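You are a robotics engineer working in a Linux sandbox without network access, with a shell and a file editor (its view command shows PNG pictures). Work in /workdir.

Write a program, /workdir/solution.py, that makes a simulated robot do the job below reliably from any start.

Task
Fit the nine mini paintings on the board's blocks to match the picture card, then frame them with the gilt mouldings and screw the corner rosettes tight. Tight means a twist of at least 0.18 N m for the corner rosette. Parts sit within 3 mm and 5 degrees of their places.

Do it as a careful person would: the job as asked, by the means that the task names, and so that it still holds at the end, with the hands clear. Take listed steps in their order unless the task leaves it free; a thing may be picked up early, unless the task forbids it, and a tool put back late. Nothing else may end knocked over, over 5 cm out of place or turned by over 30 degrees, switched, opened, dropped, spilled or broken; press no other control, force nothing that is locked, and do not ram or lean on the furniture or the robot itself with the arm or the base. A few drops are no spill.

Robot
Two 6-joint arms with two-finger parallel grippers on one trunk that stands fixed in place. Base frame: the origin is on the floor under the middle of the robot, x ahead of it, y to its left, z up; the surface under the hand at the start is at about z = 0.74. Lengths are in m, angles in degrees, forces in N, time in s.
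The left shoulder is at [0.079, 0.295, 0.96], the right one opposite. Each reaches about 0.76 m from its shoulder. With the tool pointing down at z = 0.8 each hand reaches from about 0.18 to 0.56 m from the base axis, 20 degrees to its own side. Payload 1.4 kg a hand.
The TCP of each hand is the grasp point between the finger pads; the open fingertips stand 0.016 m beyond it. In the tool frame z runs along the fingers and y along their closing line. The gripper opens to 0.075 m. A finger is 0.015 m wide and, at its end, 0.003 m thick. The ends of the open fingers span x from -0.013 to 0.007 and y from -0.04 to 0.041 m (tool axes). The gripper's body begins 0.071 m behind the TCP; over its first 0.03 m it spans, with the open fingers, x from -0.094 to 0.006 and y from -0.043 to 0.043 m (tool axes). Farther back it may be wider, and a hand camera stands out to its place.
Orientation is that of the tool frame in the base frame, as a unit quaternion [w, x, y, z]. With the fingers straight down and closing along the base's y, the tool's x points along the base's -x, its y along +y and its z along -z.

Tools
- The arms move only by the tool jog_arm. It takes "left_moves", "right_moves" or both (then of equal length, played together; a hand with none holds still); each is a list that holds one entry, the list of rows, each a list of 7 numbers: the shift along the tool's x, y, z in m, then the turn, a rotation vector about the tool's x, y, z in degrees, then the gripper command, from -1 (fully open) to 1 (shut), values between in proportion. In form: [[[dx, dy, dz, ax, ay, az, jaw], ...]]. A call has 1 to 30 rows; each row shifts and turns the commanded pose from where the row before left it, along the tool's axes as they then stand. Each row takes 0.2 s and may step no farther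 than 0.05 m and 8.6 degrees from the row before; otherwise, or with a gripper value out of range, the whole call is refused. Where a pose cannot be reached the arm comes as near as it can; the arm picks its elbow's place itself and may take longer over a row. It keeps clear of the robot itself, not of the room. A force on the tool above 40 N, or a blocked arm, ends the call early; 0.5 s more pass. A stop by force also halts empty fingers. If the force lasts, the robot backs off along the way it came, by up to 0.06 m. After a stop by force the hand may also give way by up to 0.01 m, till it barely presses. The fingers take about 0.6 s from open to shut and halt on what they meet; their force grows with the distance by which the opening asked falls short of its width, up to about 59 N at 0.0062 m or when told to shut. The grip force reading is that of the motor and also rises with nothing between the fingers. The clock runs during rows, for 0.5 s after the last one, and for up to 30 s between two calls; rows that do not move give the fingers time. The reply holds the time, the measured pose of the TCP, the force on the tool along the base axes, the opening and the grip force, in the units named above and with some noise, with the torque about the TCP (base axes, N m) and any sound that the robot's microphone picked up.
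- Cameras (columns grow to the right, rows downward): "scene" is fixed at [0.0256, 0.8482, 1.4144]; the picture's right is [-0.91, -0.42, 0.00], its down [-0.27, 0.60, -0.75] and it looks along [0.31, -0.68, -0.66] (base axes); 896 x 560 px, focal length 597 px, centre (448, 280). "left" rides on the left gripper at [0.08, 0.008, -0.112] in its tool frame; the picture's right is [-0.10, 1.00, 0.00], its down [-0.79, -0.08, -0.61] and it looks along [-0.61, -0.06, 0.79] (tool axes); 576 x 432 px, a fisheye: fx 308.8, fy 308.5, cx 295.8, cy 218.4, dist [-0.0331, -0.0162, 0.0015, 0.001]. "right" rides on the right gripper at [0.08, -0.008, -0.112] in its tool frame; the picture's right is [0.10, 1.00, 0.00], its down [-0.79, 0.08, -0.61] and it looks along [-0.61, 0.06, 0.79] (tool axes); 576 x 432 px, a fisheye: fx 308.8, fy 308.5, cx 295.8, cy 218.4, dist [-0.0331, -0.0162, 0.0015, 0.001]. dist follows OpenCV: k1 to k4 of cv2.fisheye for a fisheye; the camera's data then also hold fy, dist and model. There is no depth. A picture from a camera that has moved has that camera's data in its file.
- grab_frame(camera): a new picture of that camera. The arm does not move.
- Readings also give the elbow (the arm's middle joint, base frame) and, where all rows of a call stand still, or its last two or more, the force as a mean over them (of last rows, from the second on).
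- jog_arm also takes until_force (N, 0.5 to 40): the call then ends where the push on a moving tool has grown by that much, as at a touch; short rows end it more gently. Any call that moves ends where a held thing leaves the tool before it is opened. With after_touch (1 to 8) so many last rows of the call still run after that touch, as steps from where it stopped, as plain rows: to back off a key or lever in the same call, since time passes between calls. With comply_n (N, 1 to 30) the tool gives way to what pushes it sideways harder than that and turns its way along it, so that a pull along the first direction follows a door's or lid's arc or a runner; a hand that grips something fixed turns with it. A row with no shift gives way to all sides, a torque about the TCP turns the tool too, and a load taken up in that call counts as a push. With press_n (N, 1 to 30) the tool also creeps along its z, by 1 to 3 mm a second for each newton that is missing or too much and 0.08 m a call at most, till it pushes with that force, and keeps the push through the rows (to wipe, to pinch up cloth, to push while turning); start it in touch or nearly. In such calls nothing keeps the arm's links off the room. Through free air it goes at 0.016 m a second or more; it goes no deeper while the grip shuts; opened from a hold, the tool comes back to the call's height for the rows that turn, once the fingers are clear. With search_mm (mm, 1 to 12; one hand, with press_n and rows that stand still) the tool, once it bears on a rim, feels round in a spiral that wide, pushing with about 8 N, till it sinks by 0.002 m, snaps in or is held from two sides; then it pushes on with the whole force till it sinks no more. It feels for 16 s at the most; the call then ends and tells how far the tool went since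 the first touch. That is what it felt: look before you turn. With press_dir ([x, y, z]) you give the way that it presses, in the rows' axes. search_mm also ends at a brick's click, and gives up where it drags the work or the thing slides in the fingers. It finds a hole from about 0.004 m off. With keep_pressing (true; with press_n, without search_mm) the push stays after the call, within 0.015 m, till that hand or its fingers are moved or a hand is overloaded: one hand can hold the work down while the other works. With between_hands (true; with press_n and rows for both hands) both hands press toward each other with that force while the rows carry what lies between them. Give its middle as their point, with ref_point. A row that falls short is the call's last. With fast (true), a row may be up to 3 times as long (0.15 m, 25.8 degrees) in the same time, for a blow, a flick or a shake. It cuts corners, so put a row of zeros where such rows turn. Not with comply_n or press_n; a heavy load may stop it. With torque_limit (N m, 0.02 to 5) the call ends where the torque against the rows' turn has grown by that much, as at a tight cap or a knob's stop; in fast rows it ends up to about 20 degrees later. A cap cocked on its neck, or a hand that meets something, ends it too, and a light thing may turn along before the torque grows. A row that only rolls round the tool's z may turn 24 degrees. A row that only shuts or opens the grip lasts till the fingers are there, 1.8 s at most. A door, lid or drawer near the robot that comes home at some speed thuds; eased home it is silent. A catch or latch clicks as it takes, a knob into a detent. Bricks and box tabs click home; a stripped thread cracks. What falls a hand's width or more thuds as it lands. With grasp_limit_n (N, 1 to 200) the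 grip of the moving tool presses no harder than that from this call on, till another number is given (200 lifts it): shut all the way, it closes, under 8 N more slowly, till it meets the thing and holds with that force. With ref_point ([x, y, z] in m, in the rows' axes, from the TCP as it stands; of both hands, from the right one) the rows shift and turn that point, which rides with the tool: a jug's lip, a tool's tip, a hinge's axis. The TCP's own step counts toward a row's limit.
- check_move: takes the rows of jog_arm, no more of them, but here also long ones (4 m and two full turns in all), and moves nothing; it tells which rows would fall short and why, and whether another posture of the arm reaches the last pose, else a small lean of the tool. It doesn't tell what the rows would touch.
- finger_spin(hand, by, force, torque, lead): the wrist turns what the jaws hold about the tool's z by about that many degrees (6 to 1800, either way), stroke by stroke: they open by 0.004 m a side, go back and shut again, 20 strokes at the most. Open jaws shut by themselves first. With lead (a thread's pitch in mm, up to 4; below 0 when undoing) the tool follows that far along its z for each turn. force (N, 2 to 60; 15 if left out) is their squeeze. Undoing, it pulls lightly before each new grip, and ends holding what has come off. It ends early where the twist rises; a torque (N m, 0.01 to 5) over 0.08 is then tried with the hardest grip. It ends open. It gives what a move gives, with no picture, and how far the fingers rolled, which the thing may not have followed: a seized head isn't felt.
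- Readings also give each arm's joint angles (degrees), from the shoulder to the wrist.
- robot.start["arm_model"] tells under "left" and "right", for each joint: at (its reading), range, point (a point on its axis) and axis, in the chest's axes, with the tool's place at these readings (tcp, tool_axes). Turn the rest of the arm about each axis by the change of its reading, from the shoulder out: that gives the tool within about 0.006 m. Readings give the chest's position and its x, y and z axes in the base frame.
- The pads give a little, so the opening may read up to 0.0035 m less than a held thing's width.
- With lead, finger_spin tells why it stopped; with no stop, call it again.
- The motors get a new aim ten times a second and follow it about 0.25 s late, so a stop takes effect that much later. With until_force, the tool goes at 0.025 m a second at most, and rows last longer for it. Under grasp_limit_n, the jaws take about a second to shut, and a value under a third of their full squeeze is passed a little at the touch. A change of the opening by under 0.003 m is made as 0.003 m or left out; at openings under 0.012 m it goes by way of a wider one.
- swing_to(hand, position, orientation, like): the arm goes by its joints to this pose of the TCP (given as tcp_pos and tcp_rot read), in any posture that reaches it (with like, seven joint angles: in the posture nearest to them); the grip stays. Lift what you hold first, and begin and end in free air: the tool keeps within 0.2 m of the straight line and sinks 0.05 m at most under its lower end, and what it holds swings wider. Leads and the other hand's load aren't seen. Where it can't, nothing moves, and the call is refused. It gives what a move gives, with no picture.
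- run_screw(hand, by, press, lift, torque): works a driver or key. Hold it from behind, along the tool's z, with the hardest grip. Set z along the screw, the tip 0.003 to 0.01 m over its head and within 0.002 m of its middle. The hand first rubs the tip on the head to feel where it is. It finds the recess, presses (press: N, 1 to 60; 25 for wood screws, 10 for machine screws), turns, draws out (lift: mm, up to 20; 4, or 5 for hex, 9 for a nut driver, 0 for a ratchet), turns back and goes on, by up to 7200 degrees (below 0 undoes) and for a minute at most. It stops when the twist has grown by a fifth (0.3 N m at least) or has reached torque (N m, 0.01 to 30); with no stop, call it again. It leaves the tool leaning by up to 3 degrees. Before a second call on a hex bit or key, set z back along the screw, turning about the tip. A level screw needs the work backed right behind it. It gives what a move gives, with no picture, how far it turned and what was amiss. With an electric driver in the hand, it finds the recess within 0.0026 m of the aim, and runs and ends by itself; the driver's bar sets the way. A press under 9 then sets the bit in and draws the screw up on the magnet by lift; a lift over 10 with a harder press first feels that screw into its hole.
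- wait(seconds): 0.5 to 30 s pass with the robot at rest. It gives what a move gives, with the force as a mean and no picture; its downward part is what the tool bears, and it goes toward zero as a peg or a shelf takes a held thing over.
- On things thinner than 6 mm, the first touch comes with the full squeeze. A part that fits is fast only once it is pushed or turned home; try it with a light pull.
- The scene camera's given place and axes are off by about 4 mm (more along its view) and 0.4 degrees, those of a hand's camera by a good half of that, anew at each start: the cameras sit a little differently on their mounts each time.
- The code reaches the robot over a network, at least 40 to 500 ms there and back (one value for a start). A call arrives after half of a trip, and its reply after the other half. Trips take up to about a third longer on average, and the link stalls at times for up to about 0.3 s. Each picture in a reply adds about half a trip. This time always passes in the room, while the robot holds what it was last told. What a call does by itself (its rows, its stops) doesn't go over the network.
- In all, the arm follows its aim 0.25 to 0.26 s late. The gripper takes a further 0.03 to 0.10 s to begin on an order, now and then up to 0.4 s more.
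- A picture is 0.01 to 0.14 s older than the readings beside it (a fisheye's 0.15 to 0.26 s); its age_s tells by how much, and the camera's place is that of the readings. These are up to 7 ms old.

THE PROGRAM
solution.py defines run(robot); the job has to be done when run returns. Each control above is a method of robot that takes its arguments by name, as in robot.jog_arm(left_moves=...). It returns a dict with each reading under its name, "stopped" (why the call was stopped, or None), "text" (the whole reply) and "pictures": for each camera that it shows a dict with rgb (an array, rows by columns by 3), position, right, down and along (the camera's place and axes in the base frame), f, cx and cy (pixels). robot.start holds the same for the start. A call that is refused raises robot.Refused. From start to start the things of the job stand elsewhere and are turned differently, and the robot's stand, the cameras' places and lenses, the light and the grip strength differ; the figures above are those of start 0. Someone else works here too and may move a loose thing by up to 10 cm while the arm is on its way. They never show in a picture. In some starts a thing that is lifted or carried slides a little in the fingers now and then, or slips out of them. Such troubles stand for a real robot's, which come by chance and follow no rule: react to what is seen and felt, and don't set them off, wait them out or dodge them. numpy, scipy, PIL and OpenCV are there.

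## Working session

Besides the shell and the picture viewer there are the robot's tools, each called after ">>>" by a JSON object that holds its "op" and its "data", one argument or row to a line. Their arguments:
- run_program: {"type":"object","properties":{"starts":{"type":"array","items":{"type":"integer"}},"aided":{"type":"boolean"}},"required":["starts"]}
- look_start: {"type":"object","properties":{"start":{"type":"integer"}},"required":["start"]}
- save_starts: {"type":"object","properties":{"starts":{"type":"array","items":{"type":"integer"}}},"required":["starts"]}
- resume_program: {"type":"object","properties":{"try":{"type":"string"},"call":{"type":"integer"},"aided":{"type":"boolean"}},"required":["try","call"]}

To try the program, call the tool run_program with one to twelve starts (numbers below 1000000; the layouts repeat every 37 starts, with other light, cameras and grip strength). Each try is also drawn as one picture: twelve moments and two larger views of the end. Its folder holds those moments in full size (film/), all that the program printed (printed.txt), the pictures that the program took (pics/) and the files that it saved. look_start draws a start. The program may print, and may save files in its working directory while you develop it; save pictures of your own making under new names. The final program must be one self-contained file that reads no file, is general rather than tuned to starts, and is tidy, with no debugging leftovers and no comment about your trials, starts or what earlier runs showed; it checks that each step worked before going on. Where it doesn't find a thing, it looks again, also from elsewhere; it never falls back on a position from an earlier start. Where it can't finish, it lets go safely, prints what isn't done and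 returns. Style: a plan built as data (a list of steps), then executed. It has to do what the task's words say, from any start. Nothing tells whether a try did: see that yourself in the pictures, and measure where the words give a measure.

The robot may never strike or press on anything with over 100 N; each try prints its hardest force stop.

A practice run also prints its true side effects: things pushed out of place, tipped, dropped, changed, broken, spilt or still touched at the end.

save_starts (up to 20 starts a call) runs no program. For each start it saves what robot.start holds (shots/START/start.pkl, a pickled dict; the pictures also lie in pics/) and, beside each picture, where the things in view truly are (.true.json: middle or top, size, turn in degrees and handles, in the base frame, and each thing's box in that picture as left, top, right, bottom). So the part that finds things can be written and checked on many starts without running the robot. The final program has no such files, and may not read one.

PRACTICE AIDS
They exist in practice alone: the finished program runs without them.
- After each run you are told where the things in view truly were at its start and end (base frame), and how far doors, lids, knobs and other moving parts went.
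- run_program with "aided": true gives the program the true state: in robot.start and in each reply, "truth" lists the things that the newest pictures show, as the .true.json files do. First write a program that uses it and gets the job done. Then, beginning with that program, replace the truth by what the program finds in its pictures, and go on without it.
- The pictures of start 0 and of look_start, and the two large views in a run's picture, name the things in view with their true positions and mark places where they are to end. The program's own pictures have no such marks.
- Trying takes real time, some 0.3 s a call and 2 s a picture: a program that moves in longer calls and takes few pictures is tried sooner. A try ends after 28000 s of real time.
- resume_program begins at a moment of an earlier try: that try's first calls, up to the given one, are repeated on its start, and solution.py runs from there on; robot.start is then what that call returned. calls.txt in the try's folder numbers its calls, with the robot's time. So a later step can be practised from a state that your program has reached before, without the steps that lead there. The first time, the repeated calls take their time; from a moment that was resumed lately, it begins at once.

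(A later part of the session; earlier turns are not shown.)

View /workdir/runs/053_start3706/film.png

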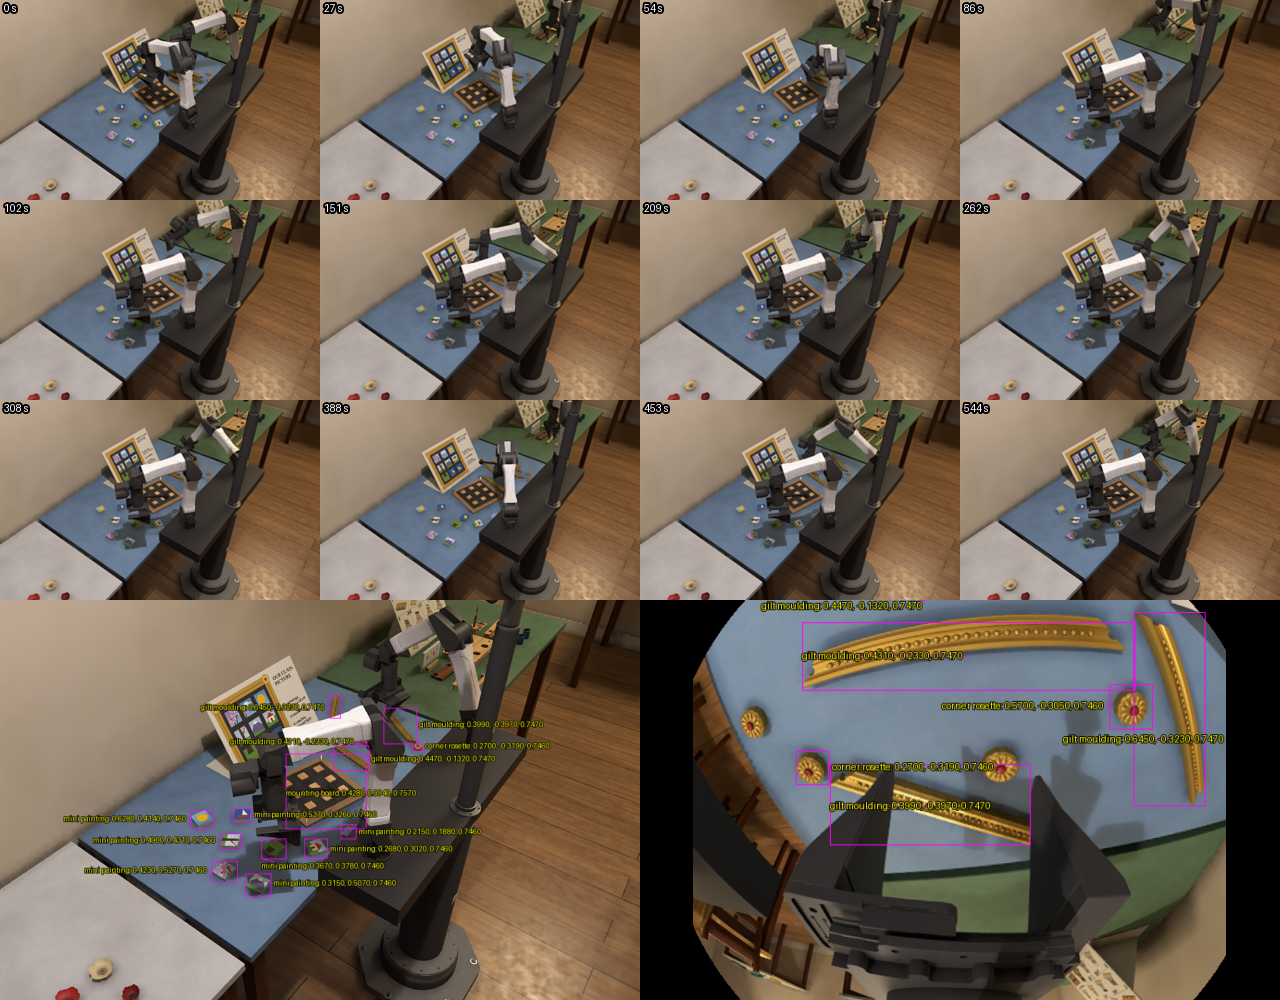

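```bash
cd /workdir; wc -l src/*.py; cat src/h_job.py
```

```text
   113 src/a_geometry.py
   218 src/b_arm.py
   164 src/c_shapes.py
   264 src/d_vision.py
    66 src/e_calibration.py
   436 src/f_scene.py
   183 src/g_room.py
   710 src/h_job.py
    87 src/i_plan.py
  2241 total
# ------------------------------------------------------------------------------------------ job

# Hand poses of the left arm (x, y, z, heading, tilt); the right arm mirrors them.
SURVEY = [(0.42, 0.50, 0.98, 90, 0), (0.44, 0.32, 0.98, 90, 0), (0.42, 0.40, 0.98, 0, 25), (0.30, 0.40, 0.98, 0, 0),
          (0.44, 0.28, 0.98, -90, 0), (0.32, 0.12, 0.98, 0, 0), (0.40, 0.10, 0.98, 0, 20), (0.36, 0.10, 1.0, 0, 45),
          (0.48, 0.12, 0.98, 0, 45)]
PARKED = (0.2, 0.47, 0.98, 45, 0)
MOST_TOUCHES, MOST_STROKES = 18, 18
SEEN_OFF = shift(0.9 * MM)  # a held rosette looks this much farther from the camera than its hole is
GRIP_HEIGHT = 0.0315  # of the fingertips on a started rosette, in the board's frame: any lower, they sweep the mouldings out
LIGHT_PULL = 3  # N
PLAY = 2 * MM  # left between mouldings and studs at first: a rosette that snaps onto its stud jolts the board
TWIST_RISE, TIGHT = 0.15, 0.38  # N m; TIGHT leaves room for the error of the reading


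def mirrored(arm, x, y, z, heading, tilt):
    return stance(x, y * arm.side, z, heading * arm.side, tilt)


class Job:
    """The robot's skills for this job."""

    def __init__(self, robot):
        self.robot, self.scene = robot, Scene()
        self.arms = [Arm(robot, "left"), Arm(robot, "right")]
        self.first_views = [View(arm, robot.start["pictures"][arm.name]) for arm in self.arms]
        self.random, self.doubt = np.random.default_rng(0), 0.0

    def room(self, without=None):
        return Room(self.scene, self.arms, without)

    def choose(self, efforts, otherwise):
        """The index of the least effort; the more often a step has failed, the more chance has a say."""
        if not np.isfinite(efforts).any():
            raise Setback(otherwise)
        return np.unravel_index((efforts + self.doubt * self.random.random(np.shape(efforts))).argmin(), np.shape(efforts))

    # ---- moving and looking

    def park(self, arm):
        if norm(place_of(arm.hand) - place_of(mirrored(arm, *PARKED))) > 0.04:
            arm.follow(self.room().way(arm, mirrored(arm, *PARKED)))

    def travel(self, arm, goal):
        self.park(self.arms[arm is self.arms[0]])
        if abs(arm.sag).max() > 1 * DEG:
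            arm.reset_aim()
        arm.follow(self.room().way(arm, goal), rest=2)

    def look(self, arm):
        if arm.joints[2] < STEADY_ELBOW + 20 * DEG:
            arm.pause(1)
        picture = self.robot.grab_frame(camera=arm.name)["pictures"][arm.name]
        arm.read_camera(picture)
        return View(arm, picture)

    def look_from(self, arm, hand):
        self.travel(arm, hand)
        return self.look(arm)

    def look_at(self, part):
        """Looks at a fitted part from where it shows well, and measures the board."""
        room, choices, efforts = self.room(), [], []
        for view in self.first_views:
            hands = room.viewpoints(view.arm, part.pose)
            if len(hands):
                choices += [(view.arm, hand) for hand in hands]
                efforts += list(room.view_efforts(view, hands, part))
        arm, hand = choices[self.choose(efforts, "there is nowhere to look from")[0]]
        arm.opening = FULLY_OPEN
        view = self.look_from(arm, hand)
        self.see_board(view)
        return view

    def nearest_arm(self, pose):
        return self.arms[int(pose[1, 3] < 0)]

    def get_to_know(self, arm):
        """Looks over an arm's side of the table and calibrates the arm. Returns its views and the board's pose."""
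        arm.opening = FULLY_OPEN
        views = [self.look_from(arm, mirrored(arm, *pose)) for pose in SURVEY]
        arm.fingertips = find_fingertips(views)
        board, sightings = search_bare_board(views)
        board, _ = calibrate(arm, sightings, board)
        board_views = [self.look_from(arm, hand) for hand in self.room().outlooks(arm, board, 7)]
        for _ in range(2):
            board, agreeing = recalibrate(arm, views + board_views, board)
        if agreeing < 7:
            raise Setback(f"the views of the {arm.name} hand do not agree")
        return views, board

    def survey(self):
        """Calibrates the arms, reads the card and finds the parts."""
        scene = self.scene
        views, boards = zip(*(self.get_to_know(arm) for arm in self.arms))
        scene.board = boards[1]
        if miss(*boards)[0] < 0.018:
            scene.board = boards[0] @ motion(step_of(inv(boards[0]) @ boards[1]) / 2)
            for arm, board in zip(self.arms, boards):
                arm.frame = scene.board @ inv(board) @ arm.frame
        scene.board_home = scene.board
        self.read_card([view for some in views for view in some[-2:]][::-1])
        views = views[0] + views[1]
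        scene.set_table(views)
        scene.working_pose = self.room().working_pose()
        scene.parts = scene.paintings + [Part(kind, shape) for kind, shape in [(MOULDING, MOULDING_SHAPE), (ROSETTE, ROSETTE_SHAPE)] * 4]
        scene.search_parts(views, scene.parts)

    def read_card(self, views):
        card = next((card for card in (sight_card(view, search_card(view)) for view in views) if card is not None), None)
        if card is None:
            raise Setback("the card is not in sight")
        self.scene.set_card(card)
        arm = self.nearest_arm(card)
        for aside in (0, 0.07, -0.07):
            if len(read_artworks(views, card)) < len(CELLS):
                hand = stance(min(card[0, 3] - 0.2, 0.5), card[1, 3] + aside, 1.03, 0, 45)
                views.append(self.look_from(arm, shift(min(arm.solve(hand)[1] - 0.02, 0)) @ hand))
        arts = read_artworks(views, card)
        if len(arts) < len(CELLS):
            raise Setback("the card's picture is not seen whole")
        self.scene.paintings = [Part(PAINTING, painting_shape(art)) for art in arts]

    def find(self, part):
        """Looks for a part around where it was last, and then all over the table. If it stands on edge, it is tipped over."""
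        scene, sightings = self.scene, []
        spots = [(self.nearest_arm(spot), spot) for spot in (part.last_known, scene.board) if spot is not None]
        tour = [(arm, hand) for arm, spot in spots for hand in self.random.permutation(self.room().viewpoints(arm, spot))[:4]]
        tour += [(arm, mirrored(arm, *pose)) for arm in self.arms[::1 if part.kind is PAINTING else -1] for pose in SURVEY]
        for arm, hand in tour:
            arm.opening = FULLY_OPEN
            view = self.look_from(arm, hand)
            scene.review(view)
            sightings.append((view, scene.board))
            if part.pose is not None:
                return
        if part.kind is not PAINTING and part.last_known is not None:
            scene.search_askew(sightings, part, self.random)
        for lost in scene.lost():
            lost.sought |= lost is part or lost.last_known is None
        if part.pose is None and (standing := scene.search_standing([view for view, _ in sightings])) is not None:
            part.last_known = standing
            self.tip_over(standing @ HEADINGS[::len(HEADINGS) // 2])
        if part.pose is None:
            raise Setback(f"a {part.kind.name} is not to be found")

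    def see_board(self, view, within=np.inf):
        """Measures the board in a view; it has to lie within some distance of where it was."""
        before = self.scene.board
        if not (self.scene.sight_board(view) or self.scene.search_board(view)):
            raise Setback("the board is not where it was")
        if miss(self.scene.board, before)[0] > within:
            raise Setback("the board has been moved")

    # ---- carrying

    def lower(self, arm, hand, within):
        """Lowers the hand gently to a pose. Returns whether it came near enough in height."""
        for extra in (0, 3 * MM):
            arm.go(shift(z=-extra) @ hand, stride=5 * MM, rest=2, free=False)
            if miss(arm.hand, hand)[1] < within:
                return True
        return False

    def descend(self, arm, hand, locate, short=0.0):
        """Goes down to a hand pose, or stays where the fingers come to rest not too far short of it.
        On the way, locate(view) tells that pose anew."""
        hand = locate(self.look_from(arm, shift(z=HOVER) @ hand))
        arm.go(shift(z=0.02) @ hand, stride=0.015)
        arm.settle(shift(z=0.02) @ hand, 1.5 * MM)
        hand = locate(self.look(arm))
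        arm.settle(shift(z=0.02) @ hand, 1.5 * MM)
        if self.lower(arm, hand, (4 + 2 * min(self.doubt, 1)) * MM):
            arm.settle(hand, 1.2 * MM)
        elif miss(arm.hand, hand)[1] < short:
            arm.go(arm.hand, free=False)
        else:
            raise Setback("the fingers met something")

    def grasp(self, arm, hand, width, locate, short=0.0):
        """Closes the fingers on something. Returns whether it has the width that it should have."""
        arm.opening = width + 0.014
        self.descend(arm, hand, locate, short)
        arm.grip(0)
        if not THINNEST < arm.gap < width + 5 * MM:
            raise Setback("the fingers did not close on the part")
        return abs(arm.gap - width + 1 * MM) < 2.5 * MM

    def see_part(self, view, part):
        """Measures a loose part anew, and searches the view for it if it has been moved.
        One that does not look right time and again counts as askew."""
        guess, face_down, flat = part.pose, part.face_down, part.lies_flat
        found = not part.askew and self.scene.sight(view, part, levelled(guess) if flat else guess, 7 * MM, 3 * MM, (1 if flat else 3) * DEG)
        if found:
            part.pose = levelled(found.pose) if flat else found.pose
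            part.face_down = is_plain(view, part.pose) if part.kind is MOULDING else face_down
        elif part.askew or self.doubt >= 1 and self.random.random() < 0.5:
            part.askew = True
            self.scene.sight_board(view)
        else:
            part.lose()
            self.scene.review(view)
        if part.pose is not None and part.kind is ROSETTE:
            part.pose = part.pose @ turn(Z, yaw_of(guess) - yaw_of(part.pose))
        if part.pose is None or miss(part.pose, guess)[0] > 0.02 or miss(part.pose, guess)[2] > 12 * DEG:
            raise Setback(f"the {part.kind.name} is not where it was")
        if part.face_down != face_down:
            raise Setback(f"the {part.kind.name} lies the other way up")

    def take(self, hop):
        """Grasps a part and lifts it; among others on the board, its upper edge will do.
        A rosette that lies face down is pinched high, so that it can pivot."""
        arm, part, width = hop.arm, hop.part, hop.part.kind.width
        grasp = shift(z=5 * MM * (part.face_down and part.kind is ROSETTE)) @ hop.grasp

        def locate(view):
            self.see_part(view, part)
            hand, room = part.pose @ grasp, self.room(part)
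            if not arm.reaches(hand, -3 * MM):
                raise Setback(f"the {part.kind.name} lies out of this grasp's reach")
            arm.opening = width + next((play for play in (0.014, 0.009)
                                        if part.askew or not room.meets(apply(hand, hand_cloud(width + play + 2 * MM)), 0)), 0.006)
            return hand

        part.pose = part.pose @ turn(Z, yaw_of(hop.source) - yaw_of(part.pose))
        if not self.grasp(arm, hop.source @ grasp, width, locate, 9 * MM * (part in self.scene.strays())):
            part.askew = True
        arm.held, arm.load = part, inv(arm.hand) @ part.pose
        part.lose()
        arm.go(shift(z=HOVER) @ arm.hand, stride=0.015, rest=2)
        self.see_load(self.look(arm))

    def see_load(self, view):
        """Measures how the part sits in the hand. Returns whether the picture shows that."""
        arm, part = view.arm, view.arm.held
        if arm.gap < THINNEST:
            raise Setback(f"the {part.kind.name} has slipped from the fingers")
        part.askew |= arm.gap < part.kind.width - 5 * MM
        if part.kind is ROSETTE and self.scene.over_board(view.hand):
            found = fit_held(view, GEM, arm.load, 1.5 * MM, 1e-5, 1e-4)
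        else:
            found = track_held(view, part.kind, part.shape, arm.load)
        seen = found.support > (0.8 if part.kind is MOULDING else 0.65)
        if seen:
            arm.load = inv(view.hand) @ found.pose
        return seen

    def let_go(self, arm, aside=np.eye(4)):
        """Opens the fingers a little and lifts the hand off the part, with some shift aside."""
        part = arm.held
        part.pose, arm.held = arm.hand @ arm.load, None
        arm.go(arm.hand, free=False)
        arm.grip(part.kind.width + 7 * MM)
        arm.go(aside @ shift(z=0.015) @ arm.hand, stride=5 * MM, rest=0, free=False)
        arm.go(shift(z=HOVER - 0.01) @ arm.hand, stride=0.015, rest=2)

    def lay_down(self, arm, spot):
        """Lays the held part on a spot of the table. If the fingers hold it on edge, it is then tipped over."""
        self.see_load(self.look_from(arm, shift(z=HOVER) @ spot @ inv(arm.load)))
        hand, on_edge = spot @ inv(arm.load), arm.gap < arm.held.kind.width - 5 * MM
        arm.go(shift(z=0.015) @ hand, stride=0.015)
        if arm.held.askew:
            self.set_down(arm)
            if on_edge:
                self.tip_over(upright(*place_of(spot), yaw_of(hand) + np.array([-QUARTER, QUARTER])))
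        elif self.lower(arm, shift(z=-2 * MM) @ hand, 7 * MM):
            self.let_go(arm)
        else:
            raise Setback("the spot on the table is not free")

    def set_down(self, arm):
        """Lowers the held part straight down till it rests on something, and lets go."""
        part, lowest = arm.held, apply(arm.hand @ arm.load, arm.held.shape[0].hull)[:, Z].min()
        with suppress(Setback):
            arm.go(shift(z=TABLE - lowest) @ arm.hand, stride=5 * MM, rest=2, free=False)
        self.let_go(arm)
        part.lose()

    def push(self, part, contact, length):
        """Pushes a part along the table with the shut fingers, from a contact on its rim."""
        before, run = part.pose, shift(np.array([-RUN_UP, length]))
        index, grasp = self.choose(self.room(part).efforts(FINGER, contact @ run).sum(0), f"the {part.kind.name} lies out of reach")
        arm, grasp, contact = self.arms[index], FINGER.grasps[grasp], inv(levelled(before)) @ contact

        def locate(view):
            self.see_part(view, part)
            return shift(z=0.015) @ levelled(part.pose) @ contact @ run[0] @ grasp

        arm.opening = 0
        self.descend(arm, shift(z=0.015) @ levelled(before) @ contact @ run[0] @ grasp, locate)
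        start, end = levelled(part.pose) @ contact @ run @ grasp
        part.lose(end)
        arm.go(start, end, stride=5 * MM, rest=2, free=False)
< truncated lines 305-449 >
...lf, pose, within, within_angle):
        aside, _, angle = miss(self.scene.board, pose)
        return aside < within and angle < within_angle

    def board_suits(self):
        if self.scene.fitted():
            return np.isfinite(self.room().work_effort(self.scene.board, PLACES))
        return self.board_is_at(self.scene.working_pose, 8 * MM, 3 * DEG)

    def board_is_back(self):
        return self.board_is_at(self.scene.board_home, 0.04, 24 * DEG)

    def return_board(self):
        """Slides the board back to near where it stood."""
        scene, off = self.scene, inv(self.scene.board_home) @ self.scene.board
        scene.part_at(PAINTING_PLACES[4]).checked = False
        self.slide_board(scene.board_home @ upright(*0.02 * unit(place_of(off)[:2]), 0, np.clip(yaw_of(off), -15 * DEG, 15 * DEG)), 0.01)

    def pull_board(self):
        """Slides the board within reach, after clearing its way."""
        scene = self.scene
        path = widened(paint(blank(), apply(np.array([scene.board, scene.working_pose]), BOARD[0].hull).reshape(-1, 3), 1), 8 * MM)
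        for part in scene.loose():
            if part.pose is not None and at(path, part.hull).any():
                self.put_aside(part, widened(path, 0.015))
        self.slide_board(scene.working_pose, 4 * MM)

    def slide_board(self, goal, within):
        """Slides the board by its middle, with the fingers closing along the way if they can."""
        scene = self.scene
        handle = MIDDLE_PAINTING if scene.part_at(PAINTING_PLACES[4]) else MIDDLE_BLOCK
        efforts = self.room().efforts(handle, scene.board[None], fingers=False)[0]
        efforts += abs((scene.board @ handle.grasps)[:, :3, X] @ unit(place_of(goal) - place_of(scene.board)))
        efforts += self.room().efforts(handle, goal[None], fingers=False)[0]
        index, grasp = self.choose(efforts, "the board is out of reach")
        arm, grasp = self.arms[index], handle.grasps[grasp]

        def locate(view):
            self.see_board(view, 0.02)
            return levelled(scene.board) @ grasp

        if not self.grasp(arm, scene.board @ grasp, handle.width, locate):
            raise Setback("the fingers did not close on the board")
        grasp = inv(levelled(scene.board)) @ arm.hand
        slack = np.clip(yaw_of(inv(scene.board) @ goal), -2 * DEG, 2 * DEG) * (handle is MIDDLE_PAINTING)
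        arm.haul(goal @ turn(Z, slack) @ grasp, within)
        scene.set_board(levelled(arm.hand @ inv(grasp)))
        arm.grip(handle.width + 8 * MM)
        arm.go(shift(z=HOVER + 0.02) @ arm.hand, stride=0.01, rest=2)
        self.see_board(self.look(arm))
        if miss(scene.board, goal)[0] > within + 8 * MM:
            raise Setback("the board did not come along")

    # ---- fitting

    def bring(self, parts, place):
        """Brings one of these parts over its place. Returns the arm and the place, turned as the part will be."""
        hop = self.fetch(parts, lambda room: room.fitting(parts[0].kind, self.scene.board, place, FIRST_TURN))
        if hop.part.face_down or hop.part.askew:
            raise Setback(f"the {hop.part.kind.name} is not held face up")
        place = place @ turn(Z, np.round(yaw_of(inv(self.scene.board @ place) @ hop.target) / (15 * DEG)) * 15 * DEG)
        self.travel(hop.arm, raised(self.scene.board @ place, TABLE + 0.055) @ inv(hop.arm.load))
        self.see_work(hop.arm)
        return hop.arm, place

    def see_work(self, arm):
        """Measures the held part and the board in one picture. Returns the part's pose in the board's frame."""
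        view, load = self.look(arm), arm.load
        self.see_load(view)
        self.see_board(view, 0.03)
        if arm.held.askew or lean_of(inv(load) @ arm.load) > 10 * DEG:
            raise Setback(f"the {arm.held.kind.name} has swung in the fingers")
        return inv(self.scene.board) @ view.hand @ arm.load

    def hand_for(self, arm, pose):
        """The hand's pose that puts the held part at a pose in the board's frame."""
        return self.scene.board @ pose @ inv(arm.load)

    def align(self, arm, pose, within):
        """Holds the part at a pose over the board, going by sight."""
        for _ in range(3):
            arm.go(self.hand_for(arm, pose), stride=0.01)
            arm.settle(self.hand_for(arm, pose), within)
            aside, above, angle = miss(self.see_work(arm), pose)
            if aside < 1.5 * within and abs(above) < 2.5 * MM and angle < 1.5 * DEG:
                return

    def steer(self, arm, pose, arrived, tries, firm=(1, 1, 0)):
        """Slides the held part toward a pose by sight. The aim leads it ever more against friction where it is
        firm (1), gives way where it is soft (-1), and hunts about if that does not do. Returns whether it has arrived."""
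        lead, firm, seen = np.zeros(3), np.array(firm), inv(self.scene.board) @ arm.hand @ arm.load
        for count in range(tries):
            error = place_of(inv(pose) @ seen)
            lead = np.clip(np.where(firm < 0, error, lead - firm * error * (count > 0)), -7 * MM, 7 * MM)
            hunt = self.random.normal(0, 1.2 * MM, 3) * abs(firm) * (count > 2)
            arm.go(self.hand_for(arm, pose @ shift(*lead + hunt)), stride=4 * MM, rest=2, free=False)
            seen = self.see_work(arm)
            if arrived(seen):
                return True
        return False

    def leave_fitted(self, arm, place, aside=np.eye(4)):
        """Lets go of a part and makes sure that it sits in its place."""
        part = arm.held
        self.let_go(arm, aside)
        part.place, part.pose = place, self.scene.board @ place
        view = self.look(arm)
        if not self.scene.sight_board(view) or part.kind is MOULDING or not self.scene.sits(view, part):
            self.check(part)

    def fit_painting(self, place):
        arm, _ = self.bring([part for part, its in zip(self.scene.paintings, PAINTING_PLACES) if its is place], place)
        for _ in range(3):
            self.align(arm, shift(z=0.012) @ place, 0.8 * MM)
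            if self.steer(arm, place, lambda seen: miss(seen, place)[1] < 4 * MM, 6):
                return self.leave_fitted(arm, place)
        raise Setback("the painting does not go onto its block")

    def lay_moulding(self, place):
        """Lowers a moulding beside its studs, slides it in till its mitres centre it, and sets it down with some play."""
        def gap(seen):
            return (inv(place) @ seen)[1, 3]

        arm, _ = self.bring(self.scene.loose(MOULDING), place)
        beside = np.clip(arm.solve(self.hand_for(arm, place))[1] - 0.01, 8 * MM, 0.016)
        outside = 0.03 if self.scene.rosettes_on(place) else beside
        self.align(arm, place @ shift(0, outside, 0.032), 1.5 * MM)
        for out in sorted({outside, beside}, reverse=True):
            self.align(arm, place @ shift(0, out, 4 * MM), 1 * MM)
        self.steer(arm, place @ shift(0, -1 * MM, 2 * MM), lambda seen: gap(seen) < 0.8 * MM, 5, (-1, 1, 0.5))
        self.steer(arm, place @ shift(0, PLAY, -3 * MM), lambda seen: abs(gap(seen) - PLAY) < 0.9 * MM, 5, (-1, 1, 0))
        if np.greater(miss(inv(self.scene.board) @ arm.hand @ arm.load, place)[:2], (0.012, 5 * MM)).any():
            raise Setback("the moulding does not go between its studs")
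        self.leave_fitted(arm, place, shift(*(self.scene.board @ place)[:3, Y] * -1.5 * MM))

    def touch(self, arm, pose):
        """Sets the held rosette down lightly at a pose over the board. Returns the height at which it stops."""
        hover = shift(z=5.5 * MM) @ pose
        arm.go(shift(z=5 * MM) @ arm.hand, self.hand_for(arm, hover), stride=4 * MM)
        self.see_work(arm)
        arm.settle(self.hand_for(arm, hover), (1.2 * MM, 1.2 * MM, 3 * MM), 2)
        arm.go(self.hand_for(arm, shift(z=-4.5 * MM) @ pose), stride=3 * MM, rest=2, free=False)
        return (arm.hand @ arm.load)[2, 3] + FLEX * arm.force[Z]

    def is_fast(self, arm):
        """Pulls lightly at the held rosette. Returns whether its thread holds it."""
        start = arm.hand
        for rise in np.arange(2, 11, 2) * MM:
            arm.go(shift(z=rise) @ start, rest=2, free=False)
            if arm.force[Z] < -LIGHT_PULL or miss(arm.hand, start)[1] > 3 * MM:
                break
        return arm.force[Z] < -LIGHT_PULL

    def start_rosette(self, place):
        """Feels for the top of a stud, tries the rosette on it until it sinks lower than that, and turns it onto the thread."""
        self.scene.doubt_all()
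        arm, top = self.bring(self.scene.loose(ROSETTE), place)
        felt = np.mean([self.touch(arm, top @ shift(0, aside)) for aside in (-5 * MM, 5 * MM)])
        level, sight = (self.scene.board @ top)[2, 3], place_of(inv(arm.load) @ arm.mount())
        arm.load = arm.load @ shift(*(level - felt) * sight / sight[Z])
        for count in range(MOST_TOUCHES):
            aside = self.random.normal(0, min(count / 4, 1) * MM, 2)
            if self.touch(arm, top @ SEEN_OFF @ shift(*aside)) < level + 0.45 * SUNK:
                turned = top @ turn(Z, np.linspace(0, -FIRST_TURN, 13)) @ SEEN_OFF
                arm.go(*self.hand_for(arm, shift(z=-4.5 * MM) @ turned), rest=2, free=False)
                if self.is_fast(arm):
                    return self.leave_fitted(arm, place)
        raise Setback("the rosette does not go onto its stud")

    def resists(self, arm):
        """Turns the gripped rosette on in small steps, far enough for the fingers to settle between its lobes.
        Returns whether the twist shows it to be tight."""
        centre, twists = shift(*place_of(arm.hand)), []
        for hand in centre @ turn(Z, np.arange(-2, -41, -2) * DEG) @ inv(centre) @ arm.hand:
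            arm.go(hand, rest=3, free=False)
            twists.append(arm.torque[Z])
            if max(twists) > TIGHT or len(twists) > 4 and max(twists) < TWIST_RISE:
                break
        return max(twists) > TIGHT

    def stroke(self, arm, hands, gently):
        """Grips a started rosette and turns it along these hand poses. Returns whether it resists."""
        arm.settle(shift(z=0.012) @ hands[0], 4 * MM)
        if not self.lower(arm, hands[0], 6 * MM):
            raise Setback("the fingers met something")
        arm.settle(hands[0], (3 * MM, 3 * MM, 1.2 * MM), 6)
        arm.grip(0)
        if abs(arm.gap - ROSETTE.width + 1.5 * MM) > 2.5 * MM:
            raise Setback("the fingers did not close on the rosette")
        if miss(arm.hand, hands[0])[1] < -2 * MM:
            return False
        if not gently:
            with suppress(Setback):
                arm.go(*hands[1:], free=False, torque_limit=TWIST_RISE)
                return False
        return self.resists(arm)

    def tighten(self, place):
        """Screws a started rosette down, stroke by stroke, until it has resisted in two grips running."""
        scene, part = self.scene, self.scene.part_at(place)
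        scene.doubt_all()
        heading, index, grasp = self.choose(self.room(part).fitting(ROSETTE, scene.board, place)[1], "the rosette is out of reach")
        arm, over, resisted = self.arms[index], shift(z=0.012), False
        grasps = HEADINGS[heading] @ turn(Z, np.linspace(0, -STROKE, 25)) @ ROSETTE.grasps[grasp]
        arm.opening = ROSETTE.width + 0.02
        self.travel(arm, over @ scene.board @ place @ shift(z=0.01) @ grasps[0])
        for _ in range(MOST_STROKES):
            view = self.look(arm)
            self.see_board(view, 0.02)
            if not scene.sits(view, part):
                self.check(part)
                raise Setback("the rosette is not where the hand expects it")
            hands = levelled(scene.board @ shift(*place_of(inv(scene.board) @ part.pose)[:2], GRIP_HEIGHT - ROSETTE.depth)) @ grasps
            resists = self.stroke(arm, hands, gently=resisted)
            arm.go(arm.hand, free=False)
            arm.grip(ROSETTE.width + 0.02)
            if resists and resisted:
                part.tight = True
                return arm.go(shift(z=HOVER) @ arm.hand, stride=0.01, free=False)
            arm.go(over @ arm.hand, over @ hands[0], rest=2)
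            resisted = resists
        raise Setback("the rosette does not get tight")

    # ---- checking

    def nudge(self, part, along, play, run_up=0.03):
        """Pushes a moulding in from outside with the shut fingers, so far from its middle, and leaves it some play."""
        scene, outside, inside = self.scene, part.place @ shift(along, run_up), part.place @ shift(along, 0.012 + 2 * play)
        index, grasp = self.choose(self.room().efforts(NUDGE, (scene.board @ outside)[None])[0], "the moulding is out of reach")
        arm, grasp = self.arms[index], NUDGE.grasps[grasp]
        arm.opening = 0
        self.see_board(self.look_from(arm, shift(z=HOVER) @ scene.board @ outside @ grasp), 0.02)
        start = scene.board @ outside @ grasp
        if self.lower(arm, start, 4 * MM):
            arm.go(scene.board @ inside @ grasp, stride=3 * MM, rest=2, free=False)
        arm.go(start, shift(z=HOVER) @ start, stride=0.01, free=False)

    def is_home(self, part):
        """Looks, if need be from several sides, whether a part sits in its place. Unless a rosette clamps it, a moulding
        that has crept out is nudged back, and from farther off if its edge is not to be seen near its place."""
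        play, free = PLAY * bool(self.scene.loose(ROSETTE)), not self.scene.is_clamped(part)
        for count in range(7):
            view = self.look_at(part)
            if part.kind is not MOULDING:
                if self.scene.sits(view, part):
                    return True
            elif (gaps := self.scene.gaps(view, part)) is not None:
                out = gaps > (1 + 0.3 * count) * MM + 1.75 * play
                if free and out.any():
                    self.nudge(part, 0.6 * MOULDING_ENDS[out, X].mean(), play)
                    continue
                if np.hypot(gaps.mean(), free * np.ptp(gaps) / 2) < 2.7 * MM + 1.75 * play:
                    return True
            elif free and count == 1:
                self.nudge(part, 0, play, 0.045)
            self.doubt += 1
        return False

    def check(self, part):
        """A part that does not sit in its place counts as loose again; a moulding under rosettes only if it has fallen off the board."""
        scene, place = self.scene, part.place
        part.checked = self.is_home(part)
        if part.checked:
            return
        if part.kind is not MOULDING or not scene.rosettes_on(place):
            part.lose()
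        elif not scene.is_clamped(part) and scene.gaps(self.look_at(part), part) is None:
            part.lose()
            with suppress(Setback):
                self.find(part)
            if part.pose is None or scene.overlaps_board(part, part.pose):
                part.place, part.pose = place, scene.board @ place
        raise Setback(f"the {part.kind.name} does not sit in its place")
```

```bash
cd /workdir; cat src/i_plan.py; cat src/g_room.py
```

```text
# ----------------------------------------------------------------------------------------- plan

MOST_FAILURES, MOST_ATTEMPTS = 8, 300


@dataclass(eq=False)
class Step:
    """A step of the plan. Steps of one stage may be taken in any order; a step that comes undone is taken again.
    The job ends when a vital step has failed too often."""
    stage: int
    name: str
    action: object
    is_done: object
    vital: bool = True
    failures: int = 0


def make_plan(job):
    scene = job.scene

    def each(stage, name, places, action, is_done, vital=True):
        return [Step(stage, f"{name} {number}", partial(action, place), partial(is_done, place), vital)
                for number, place in enumerate(places, 1)]

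    def every(stage, name, parts, action, vital=True):
        return Step(stage, name, lambda: action(parts()[0]), lambda: not parts(), vital)

    def check(place):
        job.check(scene.part_at(place))

    def has(quality):
        return lambda place: getattr(scene.part_at(place), quality, False)

    return [Step(0, "read the card and find the parts", job.survey, lambda: scene.parts),
            every(1, "look for lost parts", scene.unsought, job.find, vital=False),
            every(2, "pick up stray parts", scene.strays, job.clear_away),
            every(3, "turn parts face up", scene.upturned, job.turn_over),
            Step(4, "bring the board within reach", job.pull_board, job.board_suits, vital=False),
            *each(5, "fit painting", PAINTING_PLACES, job.fit_painting, scene.part_at),
            *each(6, "lay moulding", MOULDING_PLACES, job.lay_moulding, scene.part_at),
            *each(7, "check moulding", MOULDING_PLACES, check, has("checked"), vital=False),
            *each(8, "start rosette", ROSETTE_PLACES, job.start_rosette, scene.part_at),
            *each(9, "tighten rosette", ROSETTE_PLACES, job.tighten, has("tight")),
            *each(10, "check painting", PAINTING_PLACES, check, has("checked"), vital=False),
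            Step(11, "slide the board back", job.return_board, job.board_is_back, vital=False)]


def next_step(plan):
    """Of the earliest stage's steps that are still to do, the one that has failed least; or None."""
    for _, steps in groupby(plan, key=lambda step: step.stage):
        waiting = [step for step in steps if (step.vital or step.failures < MOST_FAILURES / 2) and not step.is_done()]
        if waiting:
            return min(waiting, key=lambda step: step.failures)
    return None


def attempt(job, name, action):
    """Returns whether an action went through."""
    try:
        action()
        return True
    except (Setback, job.robot.Refused) as setback:
        print(f"{name}: {setback}")
        return False


def execute(job, plan):
    for _ in range(MOST_ATTEMPTS):
        step = next_step(plan)
        if step is None or step.failures >= MOST_FAILURES:
            break
        job.doubt = 0.5 * step.failures
        recoveries = (attempt(job, "recover", partial(job.recover, anywhere=count > 2)) for count in range(6))
        went_through = attempt(job, step.name, step.action)
        if not (went_through or any(recoveries)):
            break
        step.failures = 0 if went_through and step.is_done() else step.failures + 1


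def run(robot):
    job = Job(robot)
    plan = make_plan(job)
    execute(job, plan)
    for arm in job.arms:
        attempt(job, "clear the hands", partial(job.park, arm))
    undone = [step.name for step in plan if not (job.scene.parts and step.is_done())]
    print("Not done: " + "; ".join(undone) if undone else "Done.")
# --------------------------------------------------------------------------- grasps and ways

HOVER, CLOSE, WIDE, FINGER_END = 0.045, 4 * MM, 12 * MM, 0.025
HEADINGS = turn(Z, np.arange(0, 360, 15) * DEG)
RUN_UP, PUSHES = 0.018, np.arange(0.02, 0.15, 0.02)
FIRST_TURN, STROKE = 90 * DEG, 180 * DEG


@dataclass
class Hop:
    """One carry of a part: by which arm and grasp, from where to where, and whether that is its goal."""
    effort: float
    part: Part
    arm: Arm
    grasp: np.ndarray
    source: np.ndarray
    target: np.ndarray
    final: bool


def raised(pose, height):
    return shift(z=max(0, height - pose[2, 3])) @ pose


def turns_of(kind, pose):
    """The poses that count as the same: a rosette may be turned anyhow."""
    return pose @ HEADINGS[:None if kind is ROSETTE else 1]


class Room:
    """The free space over the table, as if one part were not there."""

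    def __init__(self, scene, arms, without=None):
        self.scene, self.arms = scene, arms
        relief = scene.relief(without)
        self.charts = {margin: widened(relief, margin) for margin in (0, CLOSE, WIDE)}

    def meets(self, points, margin):
        """Whether each set of points comes within a margin of something on the table."""
        heights = at(self.charts[margin], points)
        return ((heights > 0) & (TABLE + heights + margin > points[..., 2])).any(-1)

    def hand_efforts(self, arm, hands, cloud, spare=2 * MM):
        """How awkward hand poses are: infinitely, where they are blocked or lack that much reach to spare."""
        efforts = np.full(hands.shape[:-2], np.inf)
        usable = arm.reaches(hands, spare) & arm.reaches(shift(z=HOVER) @ hands, spare - 4 * MM)
        hands = hands[usable]
        points = apply(hands, cloud)
        strain = np.interp(arm.solve(hands)[1], (0, 0.012, 0.02, 0.03), (3, 1.6, 0.5, 0)) + 0.4 * ~arm.reaches(hands, 15 * MM)
        x, y, _ = place_of(hands @ arm.mount()).T
        strain += 2 * ((x < 0.16) & (abs(y) < 0.46))  # the robot's platform hides the fingers' work from the camera
        blocked = self.meets(points[:, cloud[:, 2] > FINGER_END], 0) | arm.meets_body(hands, cloud)
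        efforts[usable] = np.where(blocked, np.inf, 4 * self.meets(points, 0) + 1.5 * self.meets(points, CLOSE) + strain)
        return efforts

    def efforts(self, kind, poses, fingers=True, spare=2 * MM):
        """The effort of each grasp, by each arm, on a part at each pose; the fingers' ends may be left out."""
        cloud = hand_cloud(kind.width + 4 * MM)
        cloud = cloud if fingers else cloud[cloud[:, 2] > FINGER_END]
        efforts = np.stack([self.hand_efforts(arm, poses[:, None] @ kind.grasps, cloud, spare) for arm in self.arms], 1)
        _, offset, _, tilt = kind.grips
        return efforts + ((tilt - 10) / 50) ** 2 + 0.8 * (abs(offset) > 0.06)

    def fitting(self, kind, board, place, stroke=STROKE):
        """The poses in which a part fits a place on the board, and the efforts of putting it there.
        A rosette needs room for a stroke, which best begins with the camera facing the board."""
        _, offset, _, tilt = kind.grips
        poses = turns_of(kind, board @ place)
        efforts = self.efforts(kind, poses, False, 8 * MM) + ((tilt - 10) / 25) ** 2
        if kind is ROSETTE:
            efforts = np.mean([np.roll(efforts, step, 0) for step in range(round(stroke / DEG / 15) + 1)], 0)
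            efforts += 2.5 * np.maximum(HEADINGS[:, :2, X] @ unit(place_of(place)[:2]), 0)[:, None, None] ** 2
        suitable = ((offset < 0) == (kind is MOULDING)) & (abs(tilt) <= kind.most_tilt)
        return poses, np.where(suitable, efforts, np.inf)

    def spots(self, part, near, random, keep_clear=0):
        """Free spots on the table where a part can be laid down, or has room to fall over, and the efforts of laying it there."""
        keep_clear = keep_clear + widened(self.charts[0], 0.03 * (part.askew or part.face_down))
        x, y, yaw = random.uniform((0.2, -0.6, 0), (0.65, 0.6, 2 * np.pi), (4000, 3)).T
        poses = upright(x, y, TABLE, yaw)
        taken = widened(self.scene.off_table + keep_clear, WIDE) + (GRID_X < 0.19)
        poses = poses[~at(taken, apply(poses, part.shape[0].hull)).any(-1)][:500]
        return poses, self.efforts(part.kind, poses) + norm(place_of(poses) - place_of(near), axis=1)[:, None, None]

    def pushes(self, part):
        """Contacts on a part's rim (x along the push), and the efforts of pushing it there
        with the shut fingers by each length in PUSHES and taking it in the pose that it swings into."""
        points, outward, _ = (some[::len(some) // 16] for some in part.shape[0].rim)
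        contacts = levelled(part.pose) @ upright(*points.T, 0, np.arctan2(-outward[:, Y], -outward[:, X]))
        slants = np.tile((-20 * DEG, 0, 20 * DEG), len(contacts))
        contacts = contacts.repeat(3, 0) @ turn(Z, slants)
        trailing, hull, troubles, efforts = inv(contacts) @ levelled(part.pose), part.shape[0].hull, 0, []
        starts, on_card = self.efforts(FINGER, contacts @ shift(-RUN_UP)), at(self.scene.card_relief, part.hull).max()
        for length in PUSHES:
            swing = PUSHES[0] * trailing[:, Y, 3] / ((points ** 2).sum(1).mean() / 2 + (trailing[:, :2, 3] ** 2).sum(1))
            trailing, slants = turn(Z, swing) @ trailing, slants - swing
            poses = contacts @ shift(length) @ trailing
            astray = (at(self.scene.off_table, apply(poses, hull * 0.6)).any(1)
                      | (at(self.scene.card_relief, apply(poses, hull)).max(1) > on_card + 4 * MM))
            troubles += 0.1 + slants ** 2 + 2 * (at(self.charts[0], apply(poses, hull)) > 0).mean(1) + np.where(astray, np.inf, 0)
            pushing = np.maximum(starts, self.efforts(FINGER, contacts @ shift(length))).min((1, 2))
            remote = norm(abs(place_of(poses)[:, :2]) - (0.38, 0.3), axis=1)
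            efforts.append(troubles + pushing + np.minimum(self.efforts(part.kind, poses).min((1, 2)), 3 + 30 * remote))
        return contacts, np.array(efforts)

    def next_hop(self, part, goals, spots, noise):
        """The first carry on the easiest way to a goal, which may lead over spots and both arms."""
        sources = turns_of(part.kind, levelled(part.pose))
        taking = self.efforts(part.kind, sources)
        taking += noise(taking.shape) + 20 * part.askew * abs(part.kind.grips[1])
        targets, laying = (np.concatenate(pair) for pair in zip(goals, spots))
        laying += noise((len(targets), 1, 1))
        final = np.arange(len(targets)) < len(goals[0])
        onward = laying + np.where(final, 0, np.inf)[:, None, None]
        for _ in range(3):
            to_go = np.where(final, 0, 1.5 + (laying + onward.min(0)).min((1, 2)))
            onward = laying + to_go[:, None, None]
        totals = taking.min(0) + onward.min(0)
        arm, grasp = np.unravel_index(totals.argmin(), totals.shape)
        target = onward[:, arm, grasp].argmin()
        return Hop(totals.min(), part, self.arms[arm], part.kind.grasps[grasp], sources[taking[:, arm, grasp].argmin()],
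                   targets[target], final[target])

    def way(self, arm, goal):
        """Joint angles along a free way to a hand pose."""
        cloud = hand_cloud(max(arm.gap, arm.opening))
        if arm.held:
            cloud = np.vstack([cloud, apply(arm.load, arm.held.shape[0].hull)])
        ways = [[goal]]
        for height in min(arm.hand[2, 3], goal[2, 3]) + np.array([0.03, 0.07, 0.12, 0.2, 0.28]):
            ways += [[raised(arm.hand, height), *hub, raised(goal, height), goal]
                     for hub in ([], [stance(0.38, 0.25 * arm.side, height, 0, 10)])]
        troubles = []
        for waypoints in ways:
            joints = arm.route(waypoints, stride=0.02)
            hands = arm.hand_at(joints)
            points = apply(hands, cloud)
            cramped = ((joints < JOINT_LOW) | (joints > JOINT_HIGH)).any(1) | (joints[:, 2] < 28 * DEG)
            troubles.append((self.meets(points, WIDE) + 3 * cramped + 10 * (self.meets(points, 0) | arm.meets_body(hands, cloud))).sum())
            if not troubles[-1]:
                break
        path = np.vstack([arm.joints, arm.route(ways[np.argmin(troubles)])])
        return np.vstack([path[1:-1], path[-2] + np.outer((0.5, 0.8, 0.94, 1), path[-1] - path[-2])])

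    def viewpoints(self, arm, target):
        """The free hand poses from which a place can be seen."""
        heading, tilt, height = np.array(list(product(range(-180, 180, 15), (-10, 5, 20, 35), (0.09, 0.14, 0.22)))).T
        hands = stance(*place_of(target)[:2], TABLE, heading, tilt) @ shift(0.02, 0, height)
        cloud = hand_cloud(FULLY_OPEN)
        return hands[arm.reaches(hands, 0.01) & ~self.meets(apply(hands, cloud), WIDE) & ~arm.meets_body(hands, cloud)]

    def view_efforts(self, view, hands, part):
        """How poorly a fitted part and the paintings would show with a view's hand in these poses."""
        x, y, z = place_of(inv(part.pose) @ hands @ view.arm.mount()).T
        off = (x, abs(y) - 0.11, z - 0.22, 0.05 * (y < 0)) if part.kind is MOULDING else (np.hypot(x, y) - 0.1, z - 0.2)
        paintings = place_of(self.scene.board @ PAINTING_PLACES)
        overhead = (part.kind is MOULDING) & (abs(y) < 0.3 * z)
        return (10 * norm(off, axis=0) + 100 * overhead - 4 * view.shows(part.hull, hands).mean(1)
                - 1.5 * view.shows(paintings, hands).mean(1) + 0.15 * norm(view.arm.solve(hands)[0] - view.arm.joints, axis=1))

    def outlooks(self, arm, target, count):
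        """Hand poses that show a place from postures as different as can be."""
        hands = self.viewpoints(arm, target)
        if not len(hands):
            return hands
        postures = arm.solve(hands)[0] * (1, 1, 0.6, 1, 2, 0.5)
        chosen = [postures[:, 5].argmax()]
        while len(chosen) < count:
            chosen.append(norm(postures[:, None] - postures[chosen], axis=2).min(1).argmax())
        return hands[sorted(chosen, key=lambda index: postures[index, 5])]

    def work_effort(self, board, kinds):
        """The effort of fitting what is still to do of some kinds, with the board at this pose."""
        return sum(self.fitting(kind, board, place)[1].min() for kind in kinds for place in PLACES[kind]
                   if not (part := self.scene.part_at(place)) or kind is ROSETTE and not part.tight)

    def working_pose(self):
        """The pose of the board at and around which the hands can best work on it, with its feet on the table."""
        boards = upright(np.arange(0.35, 0.44, 6 * MM)[:, None], np.array([-0.02, 0, 0.02]), TABLE, 0)
        efforts = np.array([[min(self.work_effort(board, (MOULDING, ROSETTE)), 30) for board in row] for row in boards])
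        efforts += 30 * at(self.scene.off_table, apply(boards, BOARD[0].hull * 0.88)).any(-1)
        efforts = efforts[:-2] + efforts[1:-1] + efforts[2:]
        return boards[1:-1][np.unravel_index(efforts.argmin(), efforts.shape)]
```

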